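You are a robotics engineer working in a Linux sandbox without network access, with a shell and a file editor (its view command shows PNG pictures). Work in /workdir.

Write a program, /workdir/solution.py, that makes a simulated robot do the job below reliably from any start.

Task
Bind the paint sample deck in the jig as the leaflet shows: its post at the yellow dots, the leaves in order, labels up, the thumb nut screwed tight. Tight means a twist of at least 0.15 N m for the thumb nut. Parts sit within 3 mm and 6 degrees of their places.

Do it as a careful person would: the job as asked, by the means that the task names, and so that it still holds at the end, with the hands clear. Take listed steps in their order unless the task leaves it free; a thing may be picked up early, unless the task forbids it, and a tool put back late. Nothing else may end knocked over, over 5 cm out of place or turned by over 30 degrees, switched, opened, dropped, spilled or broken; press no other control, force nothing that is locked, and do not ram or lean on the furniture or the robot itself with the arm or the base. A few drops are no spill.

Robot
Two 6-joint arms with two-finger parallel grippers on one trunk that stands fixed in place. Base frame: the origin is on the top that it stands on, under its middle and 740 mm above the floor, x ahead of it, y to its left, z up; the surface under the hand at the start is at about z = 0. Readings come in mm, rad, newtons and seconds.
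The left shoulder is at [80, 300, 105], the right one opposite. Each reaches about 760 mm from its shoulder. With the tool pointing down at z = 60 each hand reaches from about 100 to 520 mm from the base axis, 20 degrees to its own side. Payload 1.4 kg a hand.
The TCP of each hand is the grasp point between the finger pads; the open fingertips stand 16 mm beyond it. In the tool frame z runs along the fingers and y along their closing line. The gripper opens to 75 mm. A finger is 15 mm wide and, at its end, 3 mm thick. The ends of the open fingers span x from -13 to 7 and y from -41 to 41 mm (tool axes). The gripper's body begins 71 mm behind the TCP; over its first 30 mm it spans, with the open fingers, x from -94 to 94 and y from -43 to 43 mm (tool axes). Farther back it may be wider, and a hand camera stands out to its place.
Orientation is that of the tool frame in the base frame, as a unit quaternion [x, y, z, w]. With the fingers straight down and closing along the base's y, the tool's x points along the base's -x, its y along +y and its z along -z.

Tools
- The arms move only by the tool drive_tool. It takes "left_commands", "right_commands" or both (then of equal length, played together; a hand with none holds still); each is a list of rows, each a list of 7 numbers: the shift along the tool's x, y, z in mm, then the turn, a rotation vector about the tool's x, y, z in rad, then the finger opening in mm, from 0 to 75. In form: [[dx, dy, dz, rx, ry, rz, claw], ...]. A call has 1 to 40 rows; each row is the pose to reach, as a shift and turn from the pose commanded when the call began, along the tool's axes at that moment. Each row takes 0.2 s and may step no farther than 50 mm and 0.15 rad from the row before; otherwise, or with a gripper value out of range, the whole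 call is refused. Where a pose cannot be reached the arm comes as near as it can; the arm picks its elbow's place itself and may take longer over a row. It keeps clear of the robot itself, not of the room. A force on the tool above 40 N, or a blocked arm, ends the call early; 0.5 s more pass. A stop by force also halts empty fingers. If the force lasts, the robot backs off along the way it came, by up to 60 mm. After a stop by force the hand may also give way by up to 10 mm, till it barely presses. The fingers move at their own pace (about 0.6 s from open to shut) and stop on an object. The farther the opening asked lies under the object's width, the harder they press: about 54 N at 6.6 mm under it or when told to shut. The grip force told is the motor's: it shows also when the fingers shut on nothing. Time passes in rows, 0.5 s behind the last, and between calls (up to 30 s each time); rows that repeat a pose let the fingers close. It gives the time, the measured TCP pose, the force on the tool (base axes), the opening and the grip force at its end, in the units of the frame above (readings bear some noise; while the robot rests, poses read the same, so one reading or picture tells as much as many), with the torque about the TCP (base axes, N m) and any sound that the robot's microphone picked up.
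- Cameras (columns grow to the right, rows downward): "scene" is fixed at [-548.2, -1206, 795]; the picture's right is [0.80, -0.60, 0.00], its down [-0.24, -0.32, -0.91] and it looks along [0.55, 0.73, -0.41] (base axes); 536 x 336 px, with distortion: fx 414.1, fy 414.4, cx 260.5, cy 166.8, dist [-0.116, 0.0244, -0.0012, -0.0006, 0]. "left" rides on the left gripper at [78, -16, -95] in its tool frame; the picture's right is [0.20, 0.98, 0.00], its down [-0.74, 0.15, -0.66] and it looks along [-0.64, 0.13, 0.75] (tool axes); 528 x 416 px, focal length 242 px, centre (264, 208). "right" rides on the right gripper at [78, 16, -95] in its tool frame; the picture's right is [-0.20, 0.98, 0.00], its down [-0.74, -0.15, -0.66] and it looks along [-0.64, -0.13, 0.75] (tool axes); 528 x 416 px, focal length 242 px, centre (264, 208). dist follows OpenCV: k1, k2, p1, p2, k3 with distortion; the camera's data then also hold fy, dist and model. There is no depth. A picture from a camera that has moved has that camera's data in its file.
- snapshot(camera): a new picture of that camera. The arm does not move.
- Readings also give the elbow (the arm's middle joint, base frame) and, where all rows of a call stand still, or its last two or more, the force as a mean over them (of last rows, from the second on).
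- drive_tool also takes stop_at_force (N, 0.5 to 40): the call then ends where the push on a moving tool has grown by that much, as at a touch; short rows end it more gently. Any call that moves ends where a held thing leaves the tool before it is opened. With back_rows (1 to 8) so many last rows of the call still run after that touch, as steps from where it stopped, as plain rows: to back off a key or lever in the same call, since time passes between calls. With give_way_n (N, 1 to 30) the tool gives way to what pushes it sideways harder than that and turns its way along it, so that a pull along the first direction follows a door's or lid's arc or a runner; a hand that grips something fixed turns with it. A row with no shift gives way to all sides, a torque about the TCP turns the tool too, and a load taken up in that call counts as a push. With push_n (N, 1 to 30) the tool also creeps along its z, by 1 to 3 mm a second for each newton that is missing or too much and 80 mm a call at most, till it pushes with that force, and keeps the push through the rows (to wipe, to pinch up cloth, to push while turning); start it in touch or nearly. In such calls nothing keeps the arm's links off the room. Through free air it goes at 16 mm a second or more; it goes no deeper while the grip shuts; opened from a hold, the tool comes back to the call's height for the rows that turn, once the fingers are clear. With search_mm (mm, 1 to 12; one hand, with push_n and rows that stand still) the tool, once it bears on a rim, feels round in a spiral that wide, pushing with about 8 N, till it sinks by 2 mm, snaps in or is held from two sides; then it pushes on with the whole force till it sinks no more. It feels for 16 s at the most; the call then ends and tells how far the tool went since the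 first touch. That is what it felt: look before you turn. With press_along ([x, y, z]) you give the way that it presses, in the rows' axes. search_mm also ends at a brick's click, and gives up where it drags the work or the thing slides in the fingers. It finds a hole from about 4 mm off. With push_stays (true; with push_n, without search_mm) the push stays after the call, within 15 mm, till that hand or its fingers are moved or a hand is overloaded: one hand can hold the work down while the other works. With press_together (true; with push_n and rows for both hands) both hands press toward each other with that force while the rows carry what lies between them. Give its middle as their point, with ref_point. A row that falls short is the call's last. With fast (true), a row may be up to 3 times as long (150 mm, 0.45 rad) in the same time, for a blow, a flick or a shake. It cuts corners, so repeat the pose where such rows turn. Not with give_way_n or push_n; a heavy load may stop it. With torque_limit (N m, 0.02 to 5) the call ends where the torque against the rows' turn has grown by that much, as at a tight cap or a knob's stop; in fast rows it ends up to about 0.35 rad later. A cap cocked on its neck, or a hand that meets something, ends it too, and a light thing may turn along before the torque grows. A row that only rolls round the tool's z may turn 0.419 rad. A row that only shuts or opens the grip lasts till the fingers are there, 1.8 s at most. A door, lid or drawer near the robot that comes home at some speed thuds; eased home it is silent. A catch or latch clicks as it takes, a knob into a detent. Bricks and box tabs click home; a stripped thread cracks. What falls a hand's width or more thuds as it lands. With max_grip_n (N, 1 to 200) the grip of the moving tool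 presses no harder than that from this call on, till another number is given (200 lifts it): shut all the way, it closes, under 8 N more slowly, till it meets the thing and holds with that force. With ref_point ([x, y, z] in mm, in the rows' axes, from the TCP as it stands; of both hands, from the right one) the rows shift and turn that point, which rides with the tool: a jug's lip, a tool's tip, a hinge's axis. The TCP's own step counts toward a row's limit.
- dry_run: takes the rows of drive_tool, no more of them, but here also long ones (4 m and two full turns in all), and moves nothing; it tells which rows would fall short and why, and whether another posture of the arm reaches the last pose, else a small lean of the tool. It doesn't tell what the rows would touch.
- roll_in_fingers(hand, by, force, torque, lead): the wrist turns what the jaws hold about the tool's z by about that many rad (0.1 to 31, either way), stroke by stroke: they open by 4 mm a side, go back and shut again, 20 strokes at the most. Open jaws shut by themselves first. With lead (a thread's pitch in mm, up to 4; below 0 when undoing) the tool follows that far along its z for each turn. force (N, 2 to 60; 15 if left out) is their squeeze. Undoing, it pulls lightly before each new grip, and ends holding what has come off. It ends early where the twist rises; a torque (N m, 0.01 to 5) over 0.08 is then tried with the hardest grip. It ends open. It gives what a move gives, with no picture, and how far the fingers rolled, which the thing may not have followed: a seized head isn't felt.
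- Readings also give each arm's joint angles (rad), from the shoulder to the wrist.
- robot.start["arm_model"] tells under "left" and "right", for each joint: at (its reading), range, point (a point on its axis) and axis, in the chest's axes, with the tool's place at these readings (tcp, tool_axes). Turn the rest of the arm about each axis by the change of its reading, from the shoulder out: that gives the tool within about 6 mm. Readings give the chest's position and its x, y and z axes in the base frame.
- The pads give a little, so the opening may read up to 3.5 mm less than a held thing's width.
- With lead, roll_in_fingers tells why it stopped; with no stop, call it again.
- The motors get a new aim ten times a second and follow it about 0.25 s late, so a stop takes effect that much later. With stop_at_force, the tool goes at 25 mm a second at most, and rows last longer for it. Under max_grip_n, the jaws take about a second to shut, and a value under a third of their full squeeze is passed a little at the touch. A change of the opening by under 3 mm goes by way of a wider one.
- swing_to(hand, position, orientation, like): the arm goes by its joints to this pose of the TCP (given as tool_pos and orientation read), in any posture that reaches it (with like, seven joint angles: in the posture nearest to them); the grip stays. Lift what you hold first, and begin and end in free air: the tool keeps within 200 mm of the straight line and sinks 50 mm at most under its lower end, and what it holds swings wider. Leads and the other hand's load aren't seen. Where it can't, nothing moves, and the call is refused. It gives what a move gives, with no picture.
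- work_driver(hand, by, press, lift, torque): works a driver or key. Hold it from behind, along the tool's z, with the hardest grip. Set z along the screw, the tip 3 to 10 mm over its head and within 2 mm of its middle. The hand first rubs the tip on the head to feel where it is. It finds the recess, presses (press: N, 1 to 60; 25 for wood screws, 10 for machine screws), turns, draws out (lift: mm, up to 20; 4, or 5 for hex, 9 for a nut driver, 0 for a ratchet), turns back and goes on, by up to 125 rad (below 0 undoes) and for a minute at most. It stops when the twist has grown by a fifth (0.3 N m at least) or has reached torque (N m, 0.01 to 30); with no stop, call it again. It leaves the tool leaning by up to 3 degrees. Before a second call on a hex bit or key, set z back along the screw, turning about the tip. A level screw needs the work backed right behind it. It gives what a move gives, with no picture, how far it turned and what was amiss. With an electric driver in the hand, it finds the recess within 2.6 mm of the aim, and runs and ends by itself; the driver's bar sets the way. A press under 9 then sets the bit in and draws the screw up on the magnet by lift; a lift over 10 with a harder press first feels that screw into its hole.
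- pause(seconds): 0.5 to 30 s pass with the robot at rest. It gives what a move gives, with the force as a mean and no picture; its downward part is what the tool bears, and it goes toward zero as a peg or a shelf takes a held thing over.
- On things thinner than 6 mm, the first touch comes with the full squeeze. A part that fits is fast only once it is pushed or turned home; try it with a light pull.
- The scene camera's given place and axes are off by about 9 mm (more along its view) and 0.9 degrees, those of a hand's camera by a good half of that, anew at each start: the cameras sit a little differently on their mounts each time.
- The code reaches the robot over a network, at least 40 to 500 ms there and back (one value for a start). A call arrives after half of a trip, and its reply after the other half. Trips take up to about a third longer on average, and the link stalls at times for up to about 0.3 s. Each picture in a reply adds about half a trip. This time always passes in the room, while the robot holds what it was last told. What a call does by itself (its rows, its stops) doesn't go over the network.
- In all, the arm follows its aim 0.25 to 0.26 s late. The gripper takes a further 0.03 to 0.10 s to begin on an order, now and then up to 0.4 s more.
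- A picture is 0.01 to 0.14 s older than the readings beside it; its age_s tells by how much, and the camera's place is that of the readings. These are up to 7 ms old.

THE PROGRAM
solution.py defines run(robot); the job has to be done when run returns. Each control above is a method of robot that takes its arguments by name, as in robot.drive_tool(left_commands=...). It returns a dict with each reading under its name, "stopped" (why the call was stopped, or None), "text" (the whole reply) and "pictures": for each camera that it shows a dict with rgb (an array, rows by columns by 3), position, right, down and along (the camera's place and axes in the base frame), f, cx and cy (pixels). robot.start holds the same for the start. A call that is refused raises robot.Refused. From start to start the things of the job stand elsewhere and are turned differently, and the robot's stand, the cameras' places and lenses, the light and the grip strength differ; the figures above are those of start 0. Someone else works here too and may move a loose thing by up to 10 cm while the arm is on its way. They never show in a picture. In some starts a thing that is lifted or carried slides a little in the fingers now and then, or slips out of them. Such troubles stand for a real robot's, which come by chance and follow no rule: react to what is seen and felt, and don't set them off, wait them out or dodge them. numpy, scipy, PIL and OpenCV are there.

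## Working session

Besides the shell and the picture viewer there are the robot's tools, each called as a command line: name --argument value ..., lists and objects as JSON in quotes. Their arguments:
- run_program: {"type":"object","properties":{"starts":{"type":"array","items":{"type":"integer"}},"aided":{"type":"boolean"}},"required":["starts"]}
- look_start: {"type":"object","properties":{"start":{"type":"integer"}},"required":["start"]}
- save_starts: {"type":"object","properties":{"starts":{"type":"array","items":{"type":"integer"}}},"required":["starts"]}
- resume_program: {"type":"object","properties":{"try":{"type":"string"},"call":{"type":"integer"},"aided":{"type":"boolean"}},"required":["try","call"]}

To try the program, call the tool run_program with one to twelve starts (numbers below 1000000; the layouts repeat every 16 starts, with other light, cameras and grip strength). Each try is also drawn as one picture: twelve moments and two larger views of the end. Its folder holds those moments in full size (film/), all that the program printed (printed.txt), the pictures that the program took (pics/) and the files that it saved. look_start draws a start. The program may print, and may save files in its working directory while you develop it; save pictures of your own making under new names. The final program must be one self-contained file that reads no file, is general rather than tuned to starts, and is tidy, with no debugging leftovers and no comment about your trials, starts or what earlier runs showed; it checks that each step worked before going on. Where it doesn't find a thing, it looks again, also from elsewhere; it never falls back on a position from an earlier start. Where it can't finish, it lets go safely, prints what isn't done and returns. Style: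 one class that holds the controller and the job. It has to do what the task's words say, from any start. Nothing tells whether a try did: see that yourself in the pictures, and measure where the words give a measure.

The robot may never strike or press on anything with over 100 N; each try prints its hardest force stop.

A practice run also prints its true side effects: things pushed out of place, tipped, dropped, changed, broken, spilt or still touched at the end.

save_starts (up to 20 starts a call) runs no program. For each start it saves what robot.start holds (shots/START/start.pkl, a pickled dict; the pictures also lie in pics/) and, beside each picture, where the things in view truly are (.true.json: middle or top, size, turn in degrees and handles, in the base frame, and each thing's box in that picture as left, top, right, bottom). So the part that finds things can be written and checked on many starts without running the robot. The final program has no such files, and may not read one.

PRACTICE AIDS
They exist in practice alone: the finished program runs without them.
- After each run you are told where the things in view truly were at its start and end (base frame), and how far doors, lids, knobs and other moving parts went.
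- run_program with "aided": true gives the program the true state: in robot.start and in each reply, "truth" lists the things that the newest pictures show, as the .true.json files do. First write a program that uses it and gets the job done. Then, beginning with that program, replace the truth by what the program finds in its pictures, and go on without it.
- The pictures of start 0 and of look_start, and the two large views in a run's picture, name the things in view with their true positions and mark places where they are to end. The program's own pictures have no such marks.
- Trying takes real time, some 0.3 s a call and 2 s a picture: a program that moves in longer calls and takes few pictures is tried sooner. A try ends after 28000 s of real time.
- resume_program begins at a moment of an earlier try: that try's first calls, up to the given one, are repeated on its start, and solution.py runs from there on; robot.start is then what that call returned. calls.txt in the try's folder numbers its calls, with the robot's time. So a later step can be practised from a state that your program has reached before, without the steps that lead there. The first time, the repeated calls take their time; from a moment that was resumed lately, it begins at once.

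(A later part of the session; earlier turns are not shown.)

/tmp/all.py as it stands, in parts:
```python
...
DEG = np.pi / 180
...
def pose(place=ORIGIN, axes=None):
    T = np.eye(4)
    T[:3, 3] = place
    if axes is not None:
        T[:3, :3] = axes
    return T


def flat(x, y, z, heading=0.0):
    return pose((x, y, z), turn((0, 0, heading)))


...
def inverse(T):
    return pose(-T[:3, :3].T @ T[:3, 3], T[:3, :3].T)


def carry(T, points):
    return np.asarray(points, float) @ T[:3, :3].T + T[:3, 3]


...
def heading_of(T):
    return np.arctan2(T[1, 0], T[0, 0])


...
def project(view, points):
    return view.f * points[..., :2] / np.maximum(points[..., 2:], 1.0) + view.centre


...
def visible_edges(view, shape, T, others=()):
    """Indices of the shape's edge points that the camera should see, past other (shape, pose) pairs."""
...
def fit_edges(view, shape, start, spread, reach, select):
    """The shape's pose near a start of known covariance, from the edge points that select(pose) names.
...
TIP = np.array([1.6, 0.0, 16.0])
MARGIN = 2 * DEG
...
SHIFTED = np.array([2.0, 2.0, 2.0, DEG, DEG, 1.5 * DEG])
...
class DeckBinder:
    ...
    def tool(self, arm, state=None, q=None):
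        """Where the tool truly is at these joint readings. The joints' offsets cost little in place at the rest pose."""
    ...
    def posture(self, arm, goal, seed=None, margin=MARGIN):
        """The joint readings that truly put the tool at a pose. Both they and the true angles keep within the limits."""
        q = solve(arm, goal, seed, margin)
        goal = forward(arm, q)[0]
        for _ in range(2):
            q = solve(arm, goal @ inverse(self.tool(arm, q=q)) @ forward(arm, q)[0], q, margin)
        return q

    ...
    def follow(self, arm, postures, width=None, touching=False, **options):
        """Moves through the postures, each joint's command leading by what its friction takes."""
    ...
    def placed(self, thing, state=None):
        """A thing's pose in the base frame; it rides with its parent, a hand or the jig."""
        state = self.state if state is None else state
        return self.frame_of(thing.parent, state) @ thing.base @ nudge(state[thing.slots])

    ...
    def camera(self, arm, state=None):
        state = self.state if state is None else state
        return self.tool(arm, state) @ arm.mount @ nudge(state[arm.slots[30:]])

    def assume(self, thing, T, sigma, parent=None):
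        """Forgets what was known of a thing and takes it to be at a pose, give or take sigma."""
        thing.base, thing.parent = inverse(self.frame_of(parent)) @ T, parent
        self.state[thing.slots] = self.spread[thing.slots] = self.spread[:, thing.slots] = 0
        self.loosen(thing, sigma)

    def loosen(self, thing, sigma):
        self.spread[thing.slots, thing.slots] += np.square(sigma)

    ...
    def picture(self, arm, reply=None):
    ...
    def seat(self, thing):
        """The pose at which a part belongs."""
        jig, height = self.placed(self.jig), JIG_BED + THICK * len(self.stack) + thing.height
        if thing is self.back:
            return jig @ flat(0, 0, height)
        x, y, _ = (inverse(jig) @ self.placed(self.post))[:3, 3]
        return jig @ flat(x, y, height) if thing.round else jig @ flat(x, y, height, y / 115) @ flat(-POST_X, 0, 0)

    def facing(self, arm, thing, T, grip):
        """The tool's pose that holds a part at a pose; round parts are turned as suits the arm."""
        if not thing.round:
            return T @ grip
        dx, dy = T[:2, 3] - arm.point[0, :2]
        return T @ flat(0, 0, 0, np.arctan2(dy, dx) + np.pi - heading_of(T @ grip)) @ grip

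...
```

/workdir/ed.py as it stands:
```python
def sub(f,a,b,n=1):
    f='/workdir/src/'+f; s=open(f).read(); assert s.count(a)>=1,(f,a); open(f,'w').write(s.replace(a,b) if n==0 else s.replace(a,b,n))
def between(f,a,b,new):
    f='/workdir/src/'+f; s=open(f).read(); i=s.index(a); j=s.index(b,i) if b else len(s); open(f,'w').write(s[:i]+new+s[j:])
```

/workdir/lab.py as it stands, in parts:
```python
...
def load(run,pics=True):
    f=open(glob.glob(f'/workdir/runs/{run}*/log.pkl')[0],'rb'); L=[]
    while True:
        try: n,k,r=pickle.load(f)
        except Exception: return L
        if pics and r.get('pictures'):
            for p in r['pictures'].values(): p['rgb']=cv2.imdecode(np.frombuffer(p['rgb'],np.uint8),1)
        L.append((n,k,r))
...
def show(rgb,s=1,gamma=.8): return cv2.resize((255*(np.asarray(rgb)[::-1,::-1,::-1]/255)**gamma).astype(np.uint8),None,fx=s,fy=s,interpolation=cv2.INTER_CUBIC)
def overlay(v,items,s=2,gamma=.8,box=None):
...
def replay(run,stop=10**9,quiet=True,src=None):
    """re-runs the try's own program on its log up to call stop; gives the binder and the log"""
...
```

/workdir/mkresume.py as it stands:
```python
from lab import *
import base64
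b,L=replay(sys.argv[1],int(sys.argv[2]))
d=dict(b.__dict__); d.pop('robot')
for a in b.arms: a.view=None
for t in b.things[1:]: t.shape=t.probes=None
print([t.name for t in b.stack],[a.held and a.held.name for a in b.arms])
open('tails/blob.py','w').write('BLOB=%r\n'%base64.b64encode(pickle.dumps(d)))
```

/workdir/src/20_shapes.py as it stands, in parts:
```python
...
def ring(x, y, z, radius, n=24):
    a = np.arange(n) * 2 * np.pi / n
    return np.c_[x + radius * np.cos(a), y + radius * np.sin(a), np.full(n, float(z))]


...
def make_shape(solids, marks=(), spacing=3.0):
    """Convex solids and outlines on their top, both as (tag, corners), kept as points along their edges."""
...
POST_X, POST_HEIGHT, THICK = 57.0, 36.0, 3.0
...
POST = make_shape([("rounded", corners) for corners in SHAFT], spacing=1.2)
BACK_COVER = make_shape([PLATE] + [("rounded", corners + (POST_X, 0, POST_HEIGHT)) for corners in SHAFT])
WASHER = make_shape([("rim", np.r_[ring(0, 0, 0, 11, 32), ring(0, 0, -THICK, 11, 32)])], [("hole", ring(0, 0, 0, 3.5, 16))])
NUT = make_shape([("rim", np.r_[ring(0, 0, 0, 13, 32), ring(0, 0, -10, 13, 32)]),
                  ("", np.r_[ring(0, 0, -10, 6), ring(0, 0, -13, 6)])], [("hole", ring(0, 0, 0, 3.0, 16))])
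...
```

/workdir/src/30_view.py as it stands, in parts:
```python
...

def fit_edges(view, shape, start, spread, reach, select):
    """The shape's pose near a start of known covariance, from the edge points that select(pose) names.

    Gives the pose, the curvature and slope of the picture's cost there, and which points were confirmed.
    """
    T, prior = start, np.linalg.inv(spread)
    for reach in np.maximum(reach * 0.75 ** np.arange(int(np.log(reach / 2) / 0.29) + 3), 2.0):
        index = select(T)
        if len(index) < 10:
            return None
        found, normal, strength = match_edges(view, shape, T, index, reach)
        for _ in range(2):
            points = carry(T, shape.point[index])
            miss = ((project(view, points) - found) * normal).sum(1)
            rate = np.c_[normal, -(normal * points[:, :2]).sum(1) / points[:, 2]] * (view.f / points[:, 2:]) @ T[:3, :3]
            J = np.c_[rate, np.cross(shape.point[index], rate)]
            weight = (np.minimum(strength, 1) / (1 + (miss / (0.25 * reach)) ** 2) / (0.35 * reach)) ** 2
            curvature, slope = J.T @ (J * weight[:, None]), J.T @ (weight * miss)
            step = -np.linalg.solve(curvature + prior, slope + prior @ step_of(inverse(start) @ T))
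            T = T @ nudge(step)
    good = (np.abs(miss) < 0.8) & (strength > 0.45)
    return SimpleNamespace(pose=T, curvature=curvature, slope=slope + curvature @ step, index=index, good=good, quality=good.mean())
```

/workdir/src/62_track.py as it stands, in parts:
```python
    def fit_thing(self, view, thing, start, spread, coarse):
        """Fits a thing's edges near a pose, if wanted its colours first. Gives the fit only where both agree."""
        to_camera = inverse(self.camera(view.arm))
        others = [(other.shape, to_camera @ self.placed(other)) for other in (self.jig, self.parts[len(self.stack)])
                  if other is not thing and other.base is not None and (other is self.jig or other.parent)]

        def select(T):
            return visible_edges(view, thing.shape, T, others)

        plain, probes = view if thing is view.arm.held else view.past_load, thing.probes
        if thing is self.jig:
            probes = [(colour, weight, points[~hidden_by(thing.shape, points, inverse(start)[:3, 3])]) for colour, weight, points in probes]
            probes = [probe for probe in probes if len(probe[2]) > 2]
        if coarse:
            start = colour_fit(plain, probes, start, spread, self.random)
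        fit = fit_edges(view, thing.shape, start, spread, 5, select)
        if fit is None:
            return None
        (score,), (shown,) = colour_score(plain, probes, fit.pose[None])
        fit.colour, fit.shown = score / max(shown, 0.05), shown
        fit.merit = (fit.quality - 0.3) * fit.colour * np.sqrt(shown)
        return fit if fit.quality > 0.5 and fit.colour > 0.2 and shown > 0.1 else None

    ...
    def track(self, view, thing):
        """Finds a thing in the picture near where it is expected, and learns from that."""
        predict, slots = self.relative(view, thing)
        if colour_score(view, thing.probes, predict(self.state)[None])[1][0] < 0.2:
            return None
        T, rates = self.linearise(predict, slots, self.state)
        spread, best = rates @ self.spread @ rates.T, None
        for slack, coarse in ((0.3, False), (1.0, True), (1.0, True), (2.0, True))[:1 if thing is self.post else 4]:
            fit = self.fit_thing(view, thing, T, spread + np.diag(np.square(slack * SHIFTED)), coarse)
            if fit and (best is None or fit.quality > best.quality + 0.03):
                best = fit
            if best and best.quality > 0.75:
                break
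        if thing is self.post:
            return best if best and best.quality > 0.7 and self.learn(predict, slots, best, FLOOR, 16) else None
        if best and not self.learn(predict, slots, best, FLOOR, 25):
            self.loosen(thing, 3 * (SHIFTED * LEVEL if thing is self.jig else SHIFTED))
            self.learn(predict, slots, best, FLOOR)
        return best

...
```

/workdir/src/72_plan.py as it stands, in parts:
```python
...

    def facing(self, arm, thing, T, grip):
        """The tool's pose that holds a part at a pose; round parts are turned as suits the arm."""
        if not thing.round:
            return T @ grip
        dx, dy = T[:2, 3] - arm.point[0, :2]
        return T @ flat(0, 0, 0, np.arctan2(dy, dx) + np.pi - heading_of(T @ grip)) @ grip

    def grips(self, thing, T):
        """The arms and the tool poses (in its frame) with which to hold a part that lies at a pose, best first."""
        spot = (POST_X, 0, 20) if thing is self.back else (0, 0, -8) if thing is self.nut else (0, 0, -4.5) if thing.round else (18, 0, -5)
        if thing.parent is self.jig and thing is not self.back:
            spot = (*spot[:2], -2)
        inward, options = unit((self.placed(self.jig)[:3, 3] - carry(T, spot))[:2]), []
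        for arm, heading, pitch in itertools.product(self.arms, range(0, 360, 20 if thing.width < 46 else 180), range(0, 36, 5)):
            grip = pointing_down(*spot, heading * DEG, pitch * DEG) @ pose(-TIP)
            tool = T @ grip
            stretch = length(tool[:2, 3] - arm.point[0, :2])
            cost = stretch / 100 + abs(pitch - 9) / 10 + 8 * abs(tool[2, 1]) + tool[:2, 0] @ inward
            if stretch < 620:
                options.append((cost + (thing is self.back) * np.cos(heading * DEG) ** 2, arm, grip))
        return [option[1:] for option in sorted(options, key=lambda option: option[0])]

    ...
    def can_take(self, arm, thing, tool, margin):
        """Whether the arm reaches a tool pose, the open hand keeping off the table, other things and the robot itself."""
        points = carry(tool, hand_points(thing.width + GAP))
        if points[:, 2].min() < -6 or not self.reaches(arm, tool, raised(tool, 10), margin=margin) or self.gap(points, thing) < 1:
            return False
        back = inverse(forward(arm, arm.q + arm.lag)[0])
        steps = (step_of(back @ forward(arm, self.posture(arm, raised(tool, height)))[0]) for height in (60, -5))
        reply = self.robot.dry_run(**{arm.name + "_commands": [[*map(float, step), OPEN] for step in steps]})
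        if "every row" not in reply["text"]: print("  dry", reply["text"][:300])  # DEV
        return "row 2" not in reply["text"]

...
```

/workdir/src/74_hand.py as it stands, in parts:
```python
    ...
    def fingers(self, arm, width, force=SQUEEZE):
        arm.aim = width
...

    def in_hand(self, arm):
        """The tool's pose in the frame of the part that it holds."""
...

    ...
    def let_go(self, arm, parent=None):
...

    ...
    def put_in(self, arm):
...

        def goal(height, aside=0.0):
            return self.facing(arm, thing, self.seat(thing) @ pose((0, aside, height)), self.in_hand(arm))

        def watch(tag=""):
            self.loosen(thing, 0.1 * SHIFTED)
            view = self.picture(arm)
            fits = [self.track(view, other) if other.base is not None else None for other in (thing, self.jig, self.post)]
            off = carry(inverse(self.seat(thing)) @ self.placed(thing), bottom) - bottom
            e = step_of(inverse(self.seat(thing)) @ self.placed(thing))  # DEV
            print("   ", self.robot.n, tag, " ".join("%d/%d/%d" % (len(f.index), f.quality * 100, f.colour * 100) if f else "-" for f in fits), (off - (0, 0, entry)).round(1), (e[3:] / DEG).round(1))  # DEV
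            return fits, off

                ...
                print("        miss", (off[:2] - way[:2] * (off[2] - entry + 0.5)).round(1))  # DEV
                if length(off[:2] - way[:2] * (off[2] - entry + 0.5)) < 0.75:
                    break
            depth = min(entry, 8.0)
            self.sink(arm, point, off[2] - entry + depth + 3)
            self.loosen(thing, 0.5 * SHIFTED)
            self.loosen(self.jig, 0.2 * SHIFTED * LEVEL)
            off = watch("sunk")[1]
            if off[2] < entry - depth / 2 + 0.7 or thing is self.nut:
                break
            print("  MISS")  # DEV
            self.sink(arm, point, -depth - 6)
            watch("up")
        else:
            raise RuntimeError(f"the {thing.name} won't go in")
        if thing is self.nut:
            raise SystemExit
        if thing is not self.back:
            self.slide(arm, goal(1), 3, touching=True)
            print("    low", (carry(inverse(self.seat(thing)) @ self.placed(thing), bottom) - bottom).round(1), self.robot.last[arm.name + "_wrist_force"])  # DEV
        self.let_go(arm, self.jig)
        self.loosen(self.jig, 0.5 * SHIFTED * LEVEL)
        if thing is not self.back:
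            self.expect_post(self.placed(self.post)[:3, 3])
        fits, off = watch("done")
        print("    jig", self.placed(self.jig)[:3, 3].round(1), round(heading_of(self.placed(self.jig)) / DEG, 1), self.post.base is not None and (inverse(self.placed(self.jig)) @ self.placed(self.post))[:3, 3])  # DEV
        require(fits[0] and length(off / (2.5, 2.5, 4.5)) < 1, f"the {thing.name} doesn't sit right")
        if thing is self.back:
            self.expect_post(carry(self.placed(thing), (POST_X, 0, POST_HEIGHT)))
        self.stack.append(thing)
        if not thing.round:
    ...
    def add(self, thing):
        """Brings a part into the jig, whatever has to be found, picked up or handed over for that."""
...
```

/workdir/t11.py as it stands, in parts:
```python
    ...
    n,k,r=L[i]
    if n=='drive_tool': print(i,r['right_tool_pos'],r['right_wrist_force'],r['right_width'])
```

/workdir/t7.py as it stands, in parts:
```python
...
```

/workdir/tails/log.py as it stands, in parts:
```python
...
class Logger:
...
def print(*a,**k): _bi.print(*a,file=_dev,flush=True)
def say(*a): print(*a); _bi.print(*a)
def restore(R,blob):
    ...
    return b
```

```bash
cd /workdir && ls runs/016_start5; head -40 runs/016_start5/dev.txt | cut -c1-110; cat > t14.py <<'E'
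from lab import *
# zoom round the held part / post: raw over overlay, after the picture is used
run=sys.argv[1]; rows=[]
for c in map(int,sys.argv[2:]):
    b,L=replay(run,c)
    n,k,r=L[c]; arm=b.arms[k['camera']=='right']; v=b.picture(arm,r); tc=inverse(b.camera(arm)); T=tc@b.placed(b.post); u=v.size-1-project(v,carry(T,(0,0,4))); bx=(u[0]-32,u[1]-36,u[0]+32,u[1]+36)
    t=b.parts[min(10,len(b.stack))]; items=[(POST,T)]+([(t.shape,tc@b.placed(t))] if t.base is not None else [])
    rows.append(np.vstack([cv2.resize(overlay(v,it,4,.6,bx),(256,288)) for it in ([],items)]))
cv2.imwrite('v/a.png',np.hstack(rows))
E
```

```text
calls.txt
dev.txt
film
film.png
log.pkl
pics
printed.txt
solution.py
washer call 0 t 443 cpu 1
  dry right hand would fall short: row 2 (row 2: the arm would meet the robot's body; short by 6.0 mm and 0.0 
  plan right 75 10 [ 199.63 -177.23   16.81] 3
  grip [ 0.9  1.8  0.4 -0.1  0.4 -0. ] 20.5 in hand [ 2.7  0.3  2.1 -0.1 -1.6 -0.2] 0.93
    12 aside 41/82/72 114/88/98 30/90/100 [ -1.  -62.6  22.5] [ 0.4 -0.2 26.6]
    14 over 41/87/89 110/86/98 20/80/100 [-0.3  0.1 11.3] [-0.2 -0.2 31.7]
    18 aim 40/92/88 107/85/99 - [0.  0.3 5.1] [-0.6  0.4 31.8]
        miss [-0.2  0. ]
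    20 sunk 41/75/72 102/86/98 - [-0.4 -0.4 -3.1] [-1.3  1.3 31.8]
  MISS
    22 up 40/87/86 110/86/98 - [-0.4 -0.4  7.8] [-0.6  0.2 31.8]
    28 aim 40/85/92 106/86/99 - [ 0.1 -0.2  5.1] [-0.8  0.3 31.6]
        miss [-0.1 -0.5]
    30 sunk 40/85/71 102/86/97 - [-0.2 -0.7 -2.9] [-1.6  1.4 31.6]
  MISS
    32 up 40/87/87 107/85/98 14/85/100 [0.5 0.2 8.3] [-0.7  0.1 31.6]
    37 aim 40/85/88 106/86/99 - [0.3 0.6 5. ] [-0.9  0.3 31.5]
        miss [0.1 0.3]
    39 sunk 41/92/73 101/87/98 - [ 0.4  0.3 -3.1] [-1.6  1.3 31.8]
  MISS
    41 up 40/82/87 107/87/99 - [0.3 0.4 5.6] [-1.1  0.6 31.7]
Trying again: the washer won't go in. 41
    43 aside 41/78/73 112/90/98 30/83/100 [ -1.4 -60.1  18.3] [-0.6  0.3 26.7]
    45 over 41/87/90 110/81/99 18/77/100 [ 1.1 -2.2 11.1] [-0.1 -0.2 31.6]
    49 aim 40/90/89 108/84/99 - [0.6 0.3 4.7] [ 0.2  0.7 32.1]
        miss [0.4 0. ]
    51 sunk 40/85/71 104/79/98 - [ 0.4 -0.1 -3.1] [-0.7  1.7 32.2]
  MISS
    53 up 40/90/86 108/82/98 - [0.7 0.4 6.8] [ 0.1  0.7 32.1]
    57 aim 40/90/89 109/86/99 - [0.3 0.2 5.5] [-0.1  1.  31.6]
        miss [-0.  -0.1]
    59 sunk 41/87/73 105/84/98 - [-0.5 -0.9 -3. ] [-0.9  2.1 31.6]
  MISS
    61 up 40/87/95 112/86/99 - [-0.9 -1.1  4.7] [-0.4  1.4 31.6]
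    63 aim 40/87/90 109/83/99 - [0.3 0.3 4.6] [-0.2  1.  31.7]
        miss [ 0.  -0.1]
    65 sunk 40/77/72 104/85/98 - [-0.5 -0.7 -2.6] [-0.9  2.  31.6]
  MISS
    67 up 41/90/92 109/85/98 18/88/100 [0.3 0.3 9.9] [ 0.2  0.6 31.6]
Trying again: the washer won't go in. 67
```

```bash
cd /workdir && python3 t14.py 016_start5 12 14 18 20 39 67 && python3 t7.py 016_start5 15 22 2>&1 | tail -3; python3 - <<'E'
from lab import *
L=load('016_start5',False)
for i in (17,19,21,27,29,36,38):
    r=L[i][2]; print(i,L[i][0],r.get('right_tool_pos'),r.get('right_wrist_force'),r.get('right_width'))
b,L=replay('016_start5',100)
for t in (b.jig,b.post,b.washer): print(t.name,b.placed(t)[:3,3])
E
```

```text
    model, picture = start["arm_model"][name], start["pictures"][name]
                                               ~~~~~~~~~~~~~~~~~^^^^^^
KeyError: 'left'
17 drive_tool [337.4, 47.1, 83.1] [-6.5, -9.8, -3.8] 20.5
19 drive_tool [337.2, 46.6, 74.8] [-1.2, -2.6, 2.3] 20.5
21 drive_tool [337.3, 46.3, 86.4] [6.6, 9.3, 2.8] 20.5
27 drive_tool [338.3, 46.3, 83.1] [-4.5, -5.6, -2.4] 20.5
29 drive_tool [338.1, 45.8, 75.1] [-2.6, -3.1, 3.0] 20.5
36 drive_tool [337.8, 47.3, 83.0] [-1.0, -0.9, 0.1] 20.5
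38 drive_tool [338.8, 47.0, 74.8] [-2.3, -2.6, 1.7] 20.5
jig [281.74  50.78  -0.15]
post [338.44  50.6   64.85]
washer [337.47  49.84  76.13]
```

View /workdir/v/a.png

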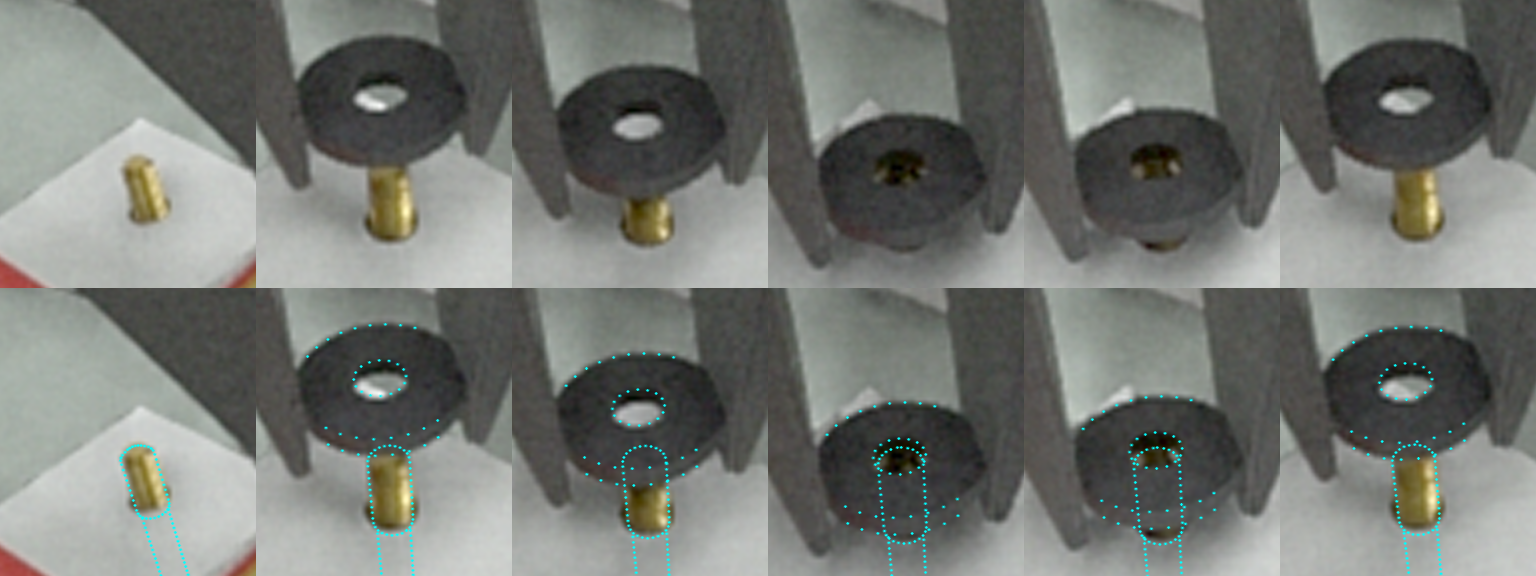

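```bash
cd /workdir && cat > t15.py <<'E'
from lab import *
data=[]
for run,calls in (('016_start5',(20,30,39,51,59,65)),):
  for c in calls:
    b,L=replay(run,c); n,k,r=L[c]; arm=b.arms[k['camera']=='right']; v=b.picture(arm,r); tc=inverse(b.camera(arm)); data.append((v,tc@b.placed(b.washer),tc@b.placed(b.jig)))
for R,bev,hr in ((11,0,3.5),(11,.4,3.5),(11,.6,3.5),(11,.6,3.8),(10.7,0,3.5),(10.7,0,3.3),(10.7,0,3.7),(11,.8,3.6)):
    pts=np.r_[ring(0,0,0,R-bev,32),ring(0,0,-bev-.001,R,32),ring(0,0,-3+bev+.001,R,32),ring(0,0,-3,R-bev,32)]
    sh=make_shape([('rounded',pts)],[('hole',ring(0,0,0,hr,16))]); out=[]
    for v,T,J in data:
        f=fit_edges(v,sh,T,np.diag(np.square([5,5,5,DEG,DEG,DEG])),4,lambda T:visible_edges(v,sh,T))
        out.append([*((inverse(J)@f.pose)[:3,3]-(57,0,68.7)),f.quality,len(f.index)])
    print(R,bev,hr,np.mean(out,0),np.std(out,0)[:3])
E
python3 t15.py
```

```text
11 0 3.5 [-0.62 -0.12 -2.8   0.8  32.33] [0.33 0.33 0.26]
11 0.4 3.5 [-1.78 -1.23 -1.15  0.79 34.  ] [0.4  0.27 0.35]
11 0.6 3.5 [-2.17 -1.57 -0.59  0.78 34.  ] [0.51 0.3  0.65]
11 0.6 3.8 [-2.12 -1.09 -1.04  0.64 34.67] [0.31 0.22 0.45]
10.7 0 3.5 [-1.67 -1.08 -1.37  0.76 32.67] [0.45 0.35 0.36]
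10.7 0 3.3 [-1.68 -1.27 -1.16  0.82 32.83] [0.44 0.33 0.46]
10.7 0 3.7 [-1.57 -0.78 -1.71  0.71 33.83] [0.38 0.31 0.15]
11 0.8 3.6 [-2.31 -1.42 -0.51  0.71 34.  ] [0.56 0.86 1.14]
```

```bash
cd /workdir && python3 - <<'E'
from ed import *
between('20_shapes.py','WASHER = make_shape','NUT = ','''WASHER = make_shape([("rounded", np.concatenate([ring(0, 0, z, radius, 32) for z, radius in (
    (0, 10.35), (-0.5, 10.85), (-2.5, 10.85), (-THICK, 10.35))]))], [("hole", ring(0, 0, 0, 3.35, 16))])
''')
sub('74_hand.py','''        def goal(height, aside=0.0):
            return self.facing(arm, thing, self.seat(thing) @ pose((0, aside, height)), self.in_hand(arm))
''','''        bias = np.zeros(3)

        def goal(height, aside=0.0):
            return self.facing(arm, thing, self.seat(thing) @ pose((0, aside, height) - bias), self.in_hand(arm))
''')
sub('74_hand.py','''@ self.placed(thing), bottom) - bottom
            e =''','''@ self.placed(thing), bottom) - bottom + bias
            e =''')
sub('74_hand.py','''            print("  MISS")  # DEV
''','''            sight = carry(inverse(self.seat(thing)), self.camera(arm)[:3, 3]) - bottom - off
            bias += sight / sight[2] * np.clip(entry - 0.4 - off[2], -2.5, 2.5) * (thing is not self.back)
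            print("  MISS", bias)  # DEV
''')
sub('74_hand.py','''        self.let_go(arm, self.jig)
''','''        self.let_go(arm, self.jig)
        bias[:] = 0
''')
sub('74_hand.py','''            if off[2] < entry - depth / 2 + 0.7 or thing is self.nut:''','''            if off[2] < entry - depth / 2 + 0.7 * (thing is self.back) or thing is self.nut:''')
E
sed -i 's/^def binder(L).*/def binder(L): return DeckBinder(SimpleNamespace(start=L[0][2]))/' lab.py
python3 build.py tails/log.py tails/blob.py tails/n1.py
```

```text
1184 lines
```

resume_program --try "015_start5" --call 262

```text
start 5: the program ran to its end; ended at 619 s after 81 calls; force stops 0; side effects: swatch back is still touched; picture: runs/017_start5/film.png
truly, at the start (base frame, mm): binding jig middle [280.0, 50.0, 31.0], turned -90.0 degrees; back cover middle [403.0, -213.0, 38.0], turned 180.0 degrees; purple sample leaf middle [253.0, 301.0, 20.0], turned -89.0 degrees; blue sample leaf middle [335.0, -213.0, 20.0], turned 180.0 degrees; teal sample leaf middle [251.0, 437.0, 20.0], turned -89.0 degrees; green sample leaf middle [254.0, 165.0, 20.0], turned -89.0 degrees; yellow sample leaf middle [471.0, -213.0, 20.0], turned 180.0 degrees; orange sample leaf middle [252.0, 369.0, 20.0], turned -89.0 degrees; red sample leaf middle [254.0, 233.0, 20.0], turned -89.0 degrees; front cover middle [267.0, -213.0, 20.0], turned 180.0 degrees; cover board middle [335.0, -213.0, 12.0], turned 180.0 degrees; blue printed t-shirt middle [365.0, -437.0, 37.0], its own corners (two of the hem, then the upper outer ends) [[285.0, -445.0, 6.0], [358.0, -429.0, 5.0], [411.0, -537.0, 5.0], [309.0, -367.0, 5.0]], the middle of its top edge [457.0, -461.0, 6.0], 20% lying open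; shirt tub middle [370.0, -450.0, 45.0], turned -90.0 degrees; leaf board middle [253.0, 301.0, 9.0], turned -89.0 degrees; sample deck leaflet middle [524.0, 123.0, 133.0], turned -86.0 degrees; yellow gift box lid middle [420.0, 420.0, -188.0], turned to -0.0 degrees (shut 90.0, open 0.0)
truly, at the end (base frame, mm): binding jig middle [280.0, 50.0, 31.0], turned -90.0 degrees; back cover middle [281.0, 49.0, 46.0], turned -90.0 degrees; purple sample leaf middle [281.0, 50.0, 32.0], turned -90.0 degrees; blue sample leaf middle [281.0, 49.0, 35.0], turned -90.0 degrees; teal sample leaf middle [281.0, 49.0, 38.0], turned -90.0 degrees; green sample leaf middle [280.0, 50.0, 41.0], turned -90.0 degrees; yellow sample leaf middle [280.0, 49.0, 44.0], turned -90.0 degrees; orange sample leaf middle [281.0, 49.0, 47.0], turned -90.0 degrees; red sample leaf middle [281.0, 49.0, 50.0], turned -91.0 degrees; front cover middle [281.0, 49.0, 52.0], turned -91.0 degrees; black washer middle [337.0, 49.0, 55.0], turned 166.0 degrees; thumb nut middle [423.0, 53.0, 10.0], turned 122.0 degrees; cover board middle [335.0, -213.0, 12.0], turned -180.0 degrees; sample deck leaflet middle [524.0, 123.0, 133.0], turned -86.0 degrees; blue printed t-shirt middle [365.0, -437.0, 37.0], its own corners (two of the hem, then the upper outer ends) [[285.0, -445.0, 6.0], [358.0, -429.0, 5.0], [411.0, -537.0, 5.0], [309.0, -367.0, 5.0]], the middle of its top edge [457.0, -461.0, 6.0], 20% lying open; shirt tub middle [370.0, -450.0, 45.0], turned -90.0 degrees
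truly, parts that move: yellow gift box lid turns from 90 (shut) to 0 (open) degrees: -0 at the start, -0 to -0 on the way, -0 at the end; yellow gift box back wall turns from 90 (shut) to 0 (open) degrees: -0 at the start, -0 to -0 on the way, -0 at the end; yellow gift box front wall turns from 90 (shut) to 0 (open) degrees: -0 at the start, -0 to -0 on the way, -0 at the end; yellow gift box inner wall turns from 90 (shut) to 0 (open) degrees: 0 at the start, 0 to 0 on the way, 0 at the end
time_s: 610.8
 610.8 [338.5, 35.2, 77.8] [-0.02, -0.02, 0.02]
time_s: 614.2
 614.2 [338.5, 34.7, 78.1] [0.04, -0.02, -0.02]
time_s: 617.6
 617.6 [338.5, 35.0, 78.5] [-0.03, 0.07, 0.01]
```

```bash
cd /workdir && cat runs/017_start5/dev.txt | cut -c1-130 | head -50; python3 - <<'E'
from lab import *
L=load('017_start5')
for i,(n,k,r) in enumerate(L):
    if n=='roll_in_fingers': print(i,[l for l in r['text'].split('\n') if not l.startswith(('left_','right_','chest','truth'))],{x:r[x] for x in r if x not in('text','pictures','truth') and not x.startswith(('left_','chest'))} if i<78 else '')
ims=[show(r['pictures'][k['camera']]['rgb']) for n,k,r in L if n=='snapshot'][-12:]
cv2.imwrite('v/a.png',np.vstack([np.hstack([i[100:340,110:420] for i in ims[j:j+4]]) for j in (0,4,8)]))
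E
```

```text
washer call 0 t 443 cpu 0
  dry right hand would fall short: row 2 (row 2: the arm would meet the robot's body; short by 6.0 mm and 0.0 rad; no clear postur
  plan right 75 10 [ 199.63 -177.23   16.81] 3
  grip [0.9 0.5 0.5 0.1 0.3 0.3] 20.2 in hand [ 0.3 -0.1 -0.2 -0.4  0.2  0.3] 0.89
    12 aside 35/94/83 112/84/98 30/96/100 [ -0.8 -62.1  23.6] [-0.  -0.3 26.9]
    14 over 35/88/93 109/83/99 20/85/100 [-0.2 -0.  11.8] [-0.4 -0.  32.2]
    18 aim 34/88/88 109/85/98 - [-0.  -0.3  5.9] [-0.9  0.4 32.4]
        miss [-0.3 -0.6]
    20 sunk 34/88/53 102/84/96 - [-0.7 -1.2 -7.9] [-1.8  1.8 32.5]
    low [-0.6 -0.8  4. ] [5.3, 6.7, 4.2]
    24 done 50/88/87 106/80/96 22/77/100 [ -0.6  -0.5 -10.6] [ 0.2  0.3 32.3]
    jig [282.3  50.6  -0.1] -0.2 [57.29 -0.63 65.69]
thumb nut call 24 t 482 cpu 2
  plan right -28 10 [ 192.71 -273.11   10.63] 16
Trying again: the thumb nut isn't where it was. 29
  plan right 74 10 [ 189.45 -272.02   17.24] 4
Trying again: the thumb nut isn't where it was. 34
  plan right 78 10 [ 220.76 -214.43   19.26] 6
  grip [0.3 0.2 0.4 0.1 0.6 0.3] 24.6 in hand [ 1.   0.2  1.4 -0.6  0.3  0.2] 0.95
  stage [258.69 -41.4   19.45] -127.57924437583567
  dry left hand would fall short: row 1, 2 (row 1: the arm would meet the other arm; short by 150.0 mm and 0.384 rad; no clear pos
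  plan left 53 0 [256.91 -38.25  13.73] 0
  grip [ 0.1  0.1 -2.3  0.3 -0.  -0.1] 23.0 in hand [-2.  -0.6  0.4  0.2 -1.  -0.1] 0.74
    64 aside 43/62/50 140/88/85 30/76/100 [-0.8  2.  24. ] [ -0.3   0.2 -61.4]
    66 over 45/73/57 142/92/92 - [-1.6  2.8  8.8] [  0.1   0.8 -61.5]
    71 aim 43/65/43 138/90/86 - [-0.3  0.2  5.2] [ -0.2   0.5 -61.4]
        miss [-0.6  0.5]
    73 aim 43/69/47 138/89/81 - [ 0.2 -0.1  3.4] [ -0.3   0.4 -61.5]
        miss [-0.1  0.2]
    75 sunk 43/65/46 132/89/77 - [-1.6  1.1 -1.9] [  0.    2.  -61.5]
  #76 STOP roll_in_fingers the grip shut on nothing
time_s: 610.8
 610.8 [338.5, 35.2, 77.8] [-0.02, -0.02, 0.02]
  #78 STOP roll_in_fingers the jaws are shut, and hold nothing
time_s: 614.2
 614.2 [338.5, 34.7, 78.1] [0.04, -0.02, -0.02]
  #80 STOP roll_in_fingers the jaws are shut, and hold nothing
time_s: 617.6
 617.6 [338.5, 35.0, 78.5] [-0.03, 0.07, 0.01]
76 ['time_s: 610.8', 'fingers rolled: 1.763', 'strokes: 3', 'stopped: the grip shut on nothing'] {'stopped': 'the grip shut on nothing', 'time_s': 610.8, 'right_tool_pos': [249.4, -298.1, 127.1], 'right_orientation': [-0.027, 1.0, 0.0, -0.014], 'right_wrist_force': [1.1, -0.1, 0.6], 'right_mean force': [1.08, 0.38, 0.12], 'right_wrist_torque': [0.06, -0.01, 0.0], 'right_width': 41.6, 'right_gripper_force': 0.1, 'right_joint angles': [0.019, -0.122, 0.0, 1.937, 1.354, 1.571, -0.035], 'right_elbow': [47.9, -299.9, 366.9], 'fingers rolled': 1.763, 'strokes': 3}
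78 ['time_s: 614.2', 'fingers rolled: 0.0', 'strokes: 0', 'stopped: the jaws are shut, and hold nothing'] 
80 ['time_s: 617.6', 'fingers rolled: 0.0', 'strokes: 0', 'stopped: the jaws are shut, and hold nothing'] 
```

View /workdir/v/a.png

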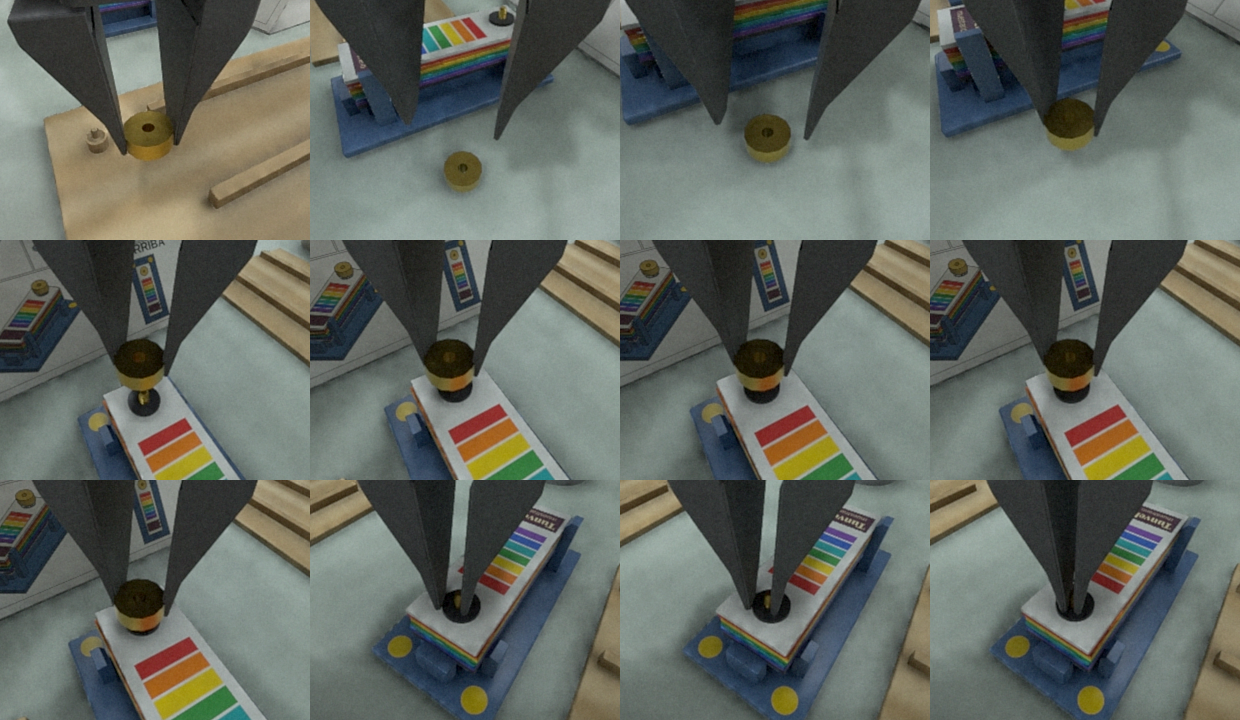

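```bash
cd /workdir && head -3 runs/017_start5/calls.txt | cut -c1-150; grep -n roll_in runs/017_start5/calls.txt | cut -c1-150; cat > t16.py <<'E'
from lab import *
# zoom round the current part: raw over overlay, after the picture is used
run=sys.argv[1]; rows=[]
for c in map(int,sys.argv[2:]):
    b,L=replay(run,c)
    n,k,r=L[c]; arm=b.arms[k['camera']=='right']; v=b.picture(arm,r); tc=inverse(b.camera(arm))
    t=b.parts[min(10,len(b.stack))]
    if t.base is None: t=replay(run,c-1)[0].parts[min(10,len(b.stack))]; T=tc@t.base
    else: T=tc@b.placed(t)
    u=v.size-1-project(v,carry(T,(0,0,-5))); bx=(u[0]-32,u[1]-36,u[0]+32,u[1]+36)
    rows.append(np.vstack([cv2.resize(overlay(v,it,4,.6,bx),(256,288)) for it in ([],[(t.shape,T)])]))
cv2.imwrite('v/a.png',np.hstack(rows))
E
python3 - <<'E'
from lab import *
L=load('017_start5',False); print([i for i,(n,k,r) in enumerate(L) if n=='snapshot'])
E
```

```text
1 1.9 s drive_tool
2 2.4 s snapshot
3 5.8 s drive_tool
338:338 610.8 s roll_in_fingers
340:340 614.2 s roll_in_fingers
342:342 617.6 s roll_in_fingers
[4, 6, 10, 12, 14, 18, 20, 24, 27, 29, 31, 34, 36, 39, 41, 45, 54, 56, 62, 64, 66, 71, 73, 75, 77, 79, 81]
```

```bash
cd /workdir && python3 t16.py 017_start5 29 31 41 45 56 73
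```

```text
(no output)
```

View /workdir/v/a.png

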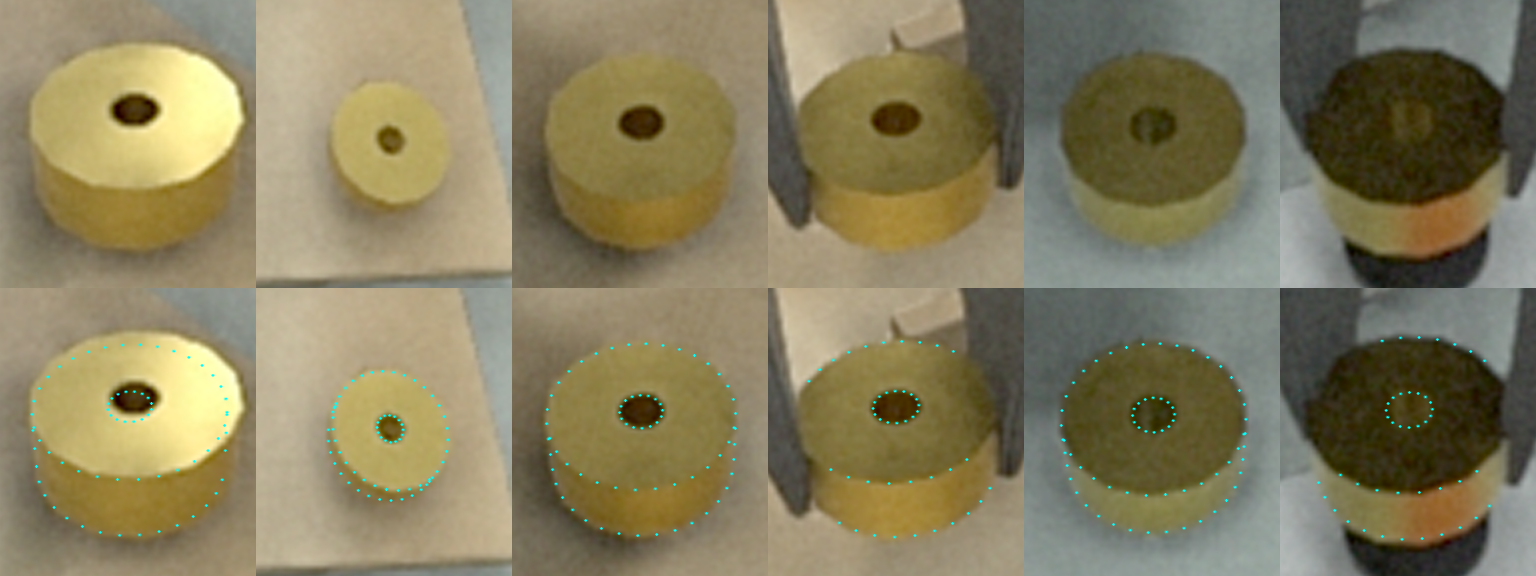

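```bash
cd /workdir && python3 - <<'E'
from ed import *
sub('62_track.py','''    def fit_thing(self, view, thing, start, spread, coarse):''','''    def fit_thing(self, view, thing, start, spread, coarse, reach=5):''')
sub('62_track.py','''spread, 5, select)''','''spread, reach, select)''')
sub('62_track.py','''        return fit if fit.quality > 0.5 and fit.colour > 0.2 and shown > 0.1 else None''','''        return fit if fit.quality > 0.5 and shown > 0.1 and (fit.colour > 0.2 or (thing.round and fit.quality > 0.75)) else None''')
sub('62_track.py','''        for slack, coarse in ((0.3, False), (1.0, True), (1.0, True), (2.0, True))[:1 if thing is self.post else 4]:
            fit = self.fit_thing(view, thing, T, spread + np.diag(np.square(slack * SHIFTED)), coarse)''','''        tries = (0.3, False, 5), (1.0, True, 5), (1.0, False, 10), (1.0, True, 5), (2.0, False, 16), (2.0, True, 5)
        for slack, coarse, reach in tries[:1 if thing is self.post else None]:
            fit = self.fit_thing(view, thing, T, spread + np.diag(np.square(slack * SHIFTED)), coarse, reach)''')
sub('72_plan.py','(0, 0, -8) if thing is self.nut','(0, 0, -11) if thing is self.nut')
sub('72_plan.py','''        return "row 2" not in reply["text"]''','''        return "row 2: the arm would meet the robot" not in reply["text"]''')
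sub('72_plan.py','''        return T @ flat(0, 0, 0, np.arctan2(dy, dx) + np.pi - heading_of(T @ grip)) @ grip''','''        return T @ flat(0, 0, 0, np.arctan2(dy, dx) + lead + np.pi - heading_of(T @ grip)) @ grip''')
sub('72_plan.py','''    def facing(self, arm, thing, T, grip):''','''    def facing(self, arm, thing, T, grip, lead=0.0):''')
sub('74_hand.py','''- bias), self.in_hand(arm))''','''- bias), self.in_hand(arm), 90 * DEG * (thing is self.nut))''')
sub('20_shapes.py','''ring(0, 0, 0, 13, 32), ring(0, 0, -10, 13, 32)''','''ring(0, 0, 0, 12.85, 32), ring(0, 0, -10, 12.85, 32)''')
E
python3 mkresume.py 017_start5 45
cat > tails/n2.py <<'E'
def run(robot):
    R=Logger(robot); b=restore(R,BLOB)
    try:
        for thing in b.parts[len(b.stack):]:
            print(thing.name,'call',R.n,'t',round(R.t),'cpu',round(_time.process_time()))
            b.add(thing)
    except SystemExit:
        arm=next(a for a in b.arms if a.held); nut=b.nut
        def rep(tag):
            r=R.last; v=b.picture(arm); f=b.track(v,b.jig); g=b.track(v,nut); t=R.truth['thumb nut']; j=R.truth['back cover']
            print(R.n,tag,'tip',carry(inverse(b.seat(nut))@b.tool(arm),TIP*(0,0,1)).round(1),'h',round(heading_of(b.tool(arm))/DEG%360-180),'nut',g and (inverse(b.seat(nut))@b.placed(nut))[:3,3].round(1),'true',t['centre'],t['yaw'],t['tilt'],j['centre'],'F',r[arm.name+'_wrist_force'],'M',r[arm.name+'_wrist_torque'][2],r[arm.name+'_width'])
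        def turn_to(a0,a1,z0,z1,**k):
            n=int(abs(a1-a0)/(6*DEG))+1; q=arm.q; ps=[]
            for s in np.linspace(0,1,n+1)[1:]:
                q=b.posture(arm,b.facing(arm,nut,b.seat(nut)@pose((0,0,z0+s*(z1-z0))),grip,a0+s*(a1-a0)),q,MARGIN/3); ps.append(q)
            b.follow(arm,ps,touching=True,**k)
        grip=b.in_hand(arm); z=9.0
        rep('start')
        for i in range(3):
            b.loosen(nut,SHIFTED*.5); turn_to((90-60*i)*DEG,(30-60*i)*DEG,z-6,z-6); rep('turn')
        for k in range(4):
            z=(inverse(b.seat(nut))@b.placed(nut))[2,3]
            turn_to(-90*DEG,-90*DEG,z,z); rep('relax')
            arm.held=None; b.fingers(arm,38); b.assume(nut,b.placed(nut),SHIFTED*.5,b.jig); rep('open')
            turn_to(-90*DEG,90*DEG,z,z); rep('back')
            b.fingers(arm,0); arm.held=nut; b.assume(nut,b.placed(nut),SHIFTED*.5,arm)
            turn_to(90*DEG,-90*DEG,z-1,z-2); b.loosen(nut,SHIFTED*.5); rep('turn')
    except Exception: say(_tb.format_exc()[-600:])
E
python3 build.py tails/log.py tails/blob.py tails/n2.py
```

```text
['back cover', 'purple leaf', 'blue leaf', 'teal leaf', 'green leaf', 'yellow leaf', 'orange leaf', 'red leaf', 'front cover', 'washer'] [None, 'thumb nut']
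1201 lines
```

resume_program --try "017_start5" --call 307 --aided true

```text
start 5: the program crashed; ended at 576 s after 31 calls; force stops 0; side effects: swatch nut is still touched; picture: runs/018_start5/film.png
truly, at the start (base frame, mm): binding jig middle [280.0, 50.0, 31.0], turned -90.0 degrees; back cover middle [403.0, -213.0, 38.0], turned 180.0 degrees; purple sample leaf middle [253.0, 301.0, 20.0], turned -89.0 degrees; blue sample leaf middle [335.0, -213.0, 20.0], turned 180.0 degrees; teal sample leaf middle [251.0, 437.0, 20.0], turned -89.0 degrees; green sample leaf middle [254.0, 165.0, 20.0], turned -89.0 degrees; yellow sample leaf middle [471.0, -213.0, 20.0], turned 180.0 degrees; orange sample leaf middle [252.0, 369.0, 20.0], turned -89.0 degrees; red sample leaf middle [254.0, 233.0, 20.0], turned -89.0 degrees; front cover middle [267.0, -213.0, 20.0], turned 180.0 degrees; cover board middle [335.0, -213.0, 12.0], turned 180.0 degrees; blue printed t-shirt middle [365.0, -437.0, 37.0], its own corners (two of the hem, then the upper outer ends) [[285.0, -445.0, 6.0], [358.0, -429.0, 5.0], [411.0, -537.0, 5.0], [309.0, -367.0, 5.0]], the middle of its top edge [457.0, -461.0, 6.0], 20% lying open; shirt tub middle [370.0, -450.0, 45.0], turned -90.0 degrees; leaf board middle [253.0, 301.0, 9.0], turned -89.0 degrees; sample deck leaflet middle [524.0, 123.0, 133.0], turned -86.0 degrees; yellow gift box lid middle [420.0, 420.0, -188.0], turned to -0.0 degrees (shut 90.0, open 0.0)
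truly, at the end (base frame, mm): binding jig middle [280.0, 50.0, 31.0], turned -90.0 degrees; back cover middle [281.0, 49.0, 45.0], turned -90.0 degrees; purple sample leaf middle [281.0, 49.0, 31.0], turned -90.0 degrees; blue sample leaf middle [281.0, 49.0, 34.0], turned -90.0 degrees; teal sample leaf middle [281.0, 49.0, 37.0], turned -90.0 degrees; green sample leaf middle [280.0, 50.0, 40.0], turned -90.0 degrees; yellow sample leaf middle [280.0, 50.0, 43.0], turned -90.0 degrees; orange sample leaf middle [280.0, 50.0, 46.0], turned -90.0 degrees; red sample leaf middle [280.0, 49.0, 49.0], turned -91.0 degrees; front cover middle [280.0, 49.0, 52.0], turned -91.0 degrees; black washer middle [337.0, 49.0, 55.0], turned 156.0 degrees; thumb nut middle [336.0, 49.0, 71.0], turned -29.0 degrees; cover board middle [335.0, -213.0, 12.0], turned -180.0 degrees; sample deck leaflet middle [524.0, 123.0, 133.0], turned -86.0 degrees; blue printed t-shirt middle [365.0, -437.0, 37.0], its own corners (two of the hem, then the upper outer ends) [[285.0, -445.0, 6.0], [358.0, -429.0, 5.0], [411.0, -537.0, 5.0], [309.0, -367.0, 5.0]], the middle of its top edge [457.0, -461.0, 6.0], 20% lying open; shirt tub middle [370.0, -450.0, 45.0], turned -90.0 degrees
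truly, parts that move: yellow gift box lid turns from 90 (shut) to 0 (open) degrees: -0 at the start, -0 to -0 on the way, -0 at the end; yellow gift box back wall turns from 90 (shut) to 0 (open) degrees: -0 at the start, -0 to -0 on the way, -0 at the end; yellow gift box front wall turns from 90 (shut) to 0 (open) degrees: -0 at the start, -0 to -0 on the way, -0 at the end; yellow gift box inner wall turns from 90 (shut) to 0 (open) degrees: 0 at the start, 0 to 0 on the way, 0 at the end
Traceback (most recent call last):
  File "solution.py", line 1179, in run
    b.add(thing)
    ~~~~~^^^^^^^
  File "solution.py", line 1133, in add
    self.put_in(arm)
    ~~~~~~~~~~~^^^^^
  File "solution.py", line 1100, in put_in
    raise SystemExit
SystemExit

During handling of the above exception, another exception occurred:

Traceback (most recent call last):
  File "solution.py", line 1191, in run
    rep('start')
    ~~~^^^^^^^^^
  File "solution.py", line 1184, in rep
    print(R.n,tag,'tip',carry(inverse(b.seat(nut))@b.tool(arm),TIP*(0,0,1)).round(1),'h',round(heading_of(b.tool(arm))/DEG%360-180),'nut',g and (inverse(b.seat(nut))@b.placed(nut))[:3,3].round(1),'true',t['centre'],t['yaw'],t['tilt'],j['centre'],'F',r[arm.name+'_wrist_force'],'M',r[arm.name+'_wrist_torque'][2],r[arm.name+'_width'])
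                                                                                                                                                                                                                                                          ~^^^^^^^^^^^^^^^^^^^^^^^^^
KeyError: 'left_wrist_force'
```

```bash
cd /workdir; cat runs/018_start5/dev.txt | cut -c1-200
```

```text
thumb nut call 0 t 522 cpu 0
  stage [258.69 -41.4   19.45] -127.57924437583567
  dry left hand would fall short: row 1, 2 (row 1: the arm would meet the other arm; short by 151.0 mm and 0.401 rad; no clear posture reaches the last pose from here)
  plan left 53 0 [257.69 -38.7   13.49] 1
  grip [-0.2  0.3 -3.1  0.   0.1  0. ] 24.6 in hand [-0.9 -0.3 -1.6 -0.2 -0.6 -0. ] 0.84
    18 aside 44/65/80 182/82/95 - [-2.4 -0.7 16.4] [ 0.7  0.4 28.8]
    20 over 46/69/90 172/75/96 - [-2.1 -0.2  8.4] [ 0.2  0.  28.8]
    28 aim 46/56/89 164/81/97 - [0.3 0.  3.7] [ 0.3 -0.6 28.7]
        miss [0.  0.2]
    30 sunk 46/71/85 162/79/97 - [-0.5  0.6 -2.4] [ 1.   0.2 28.6]
```

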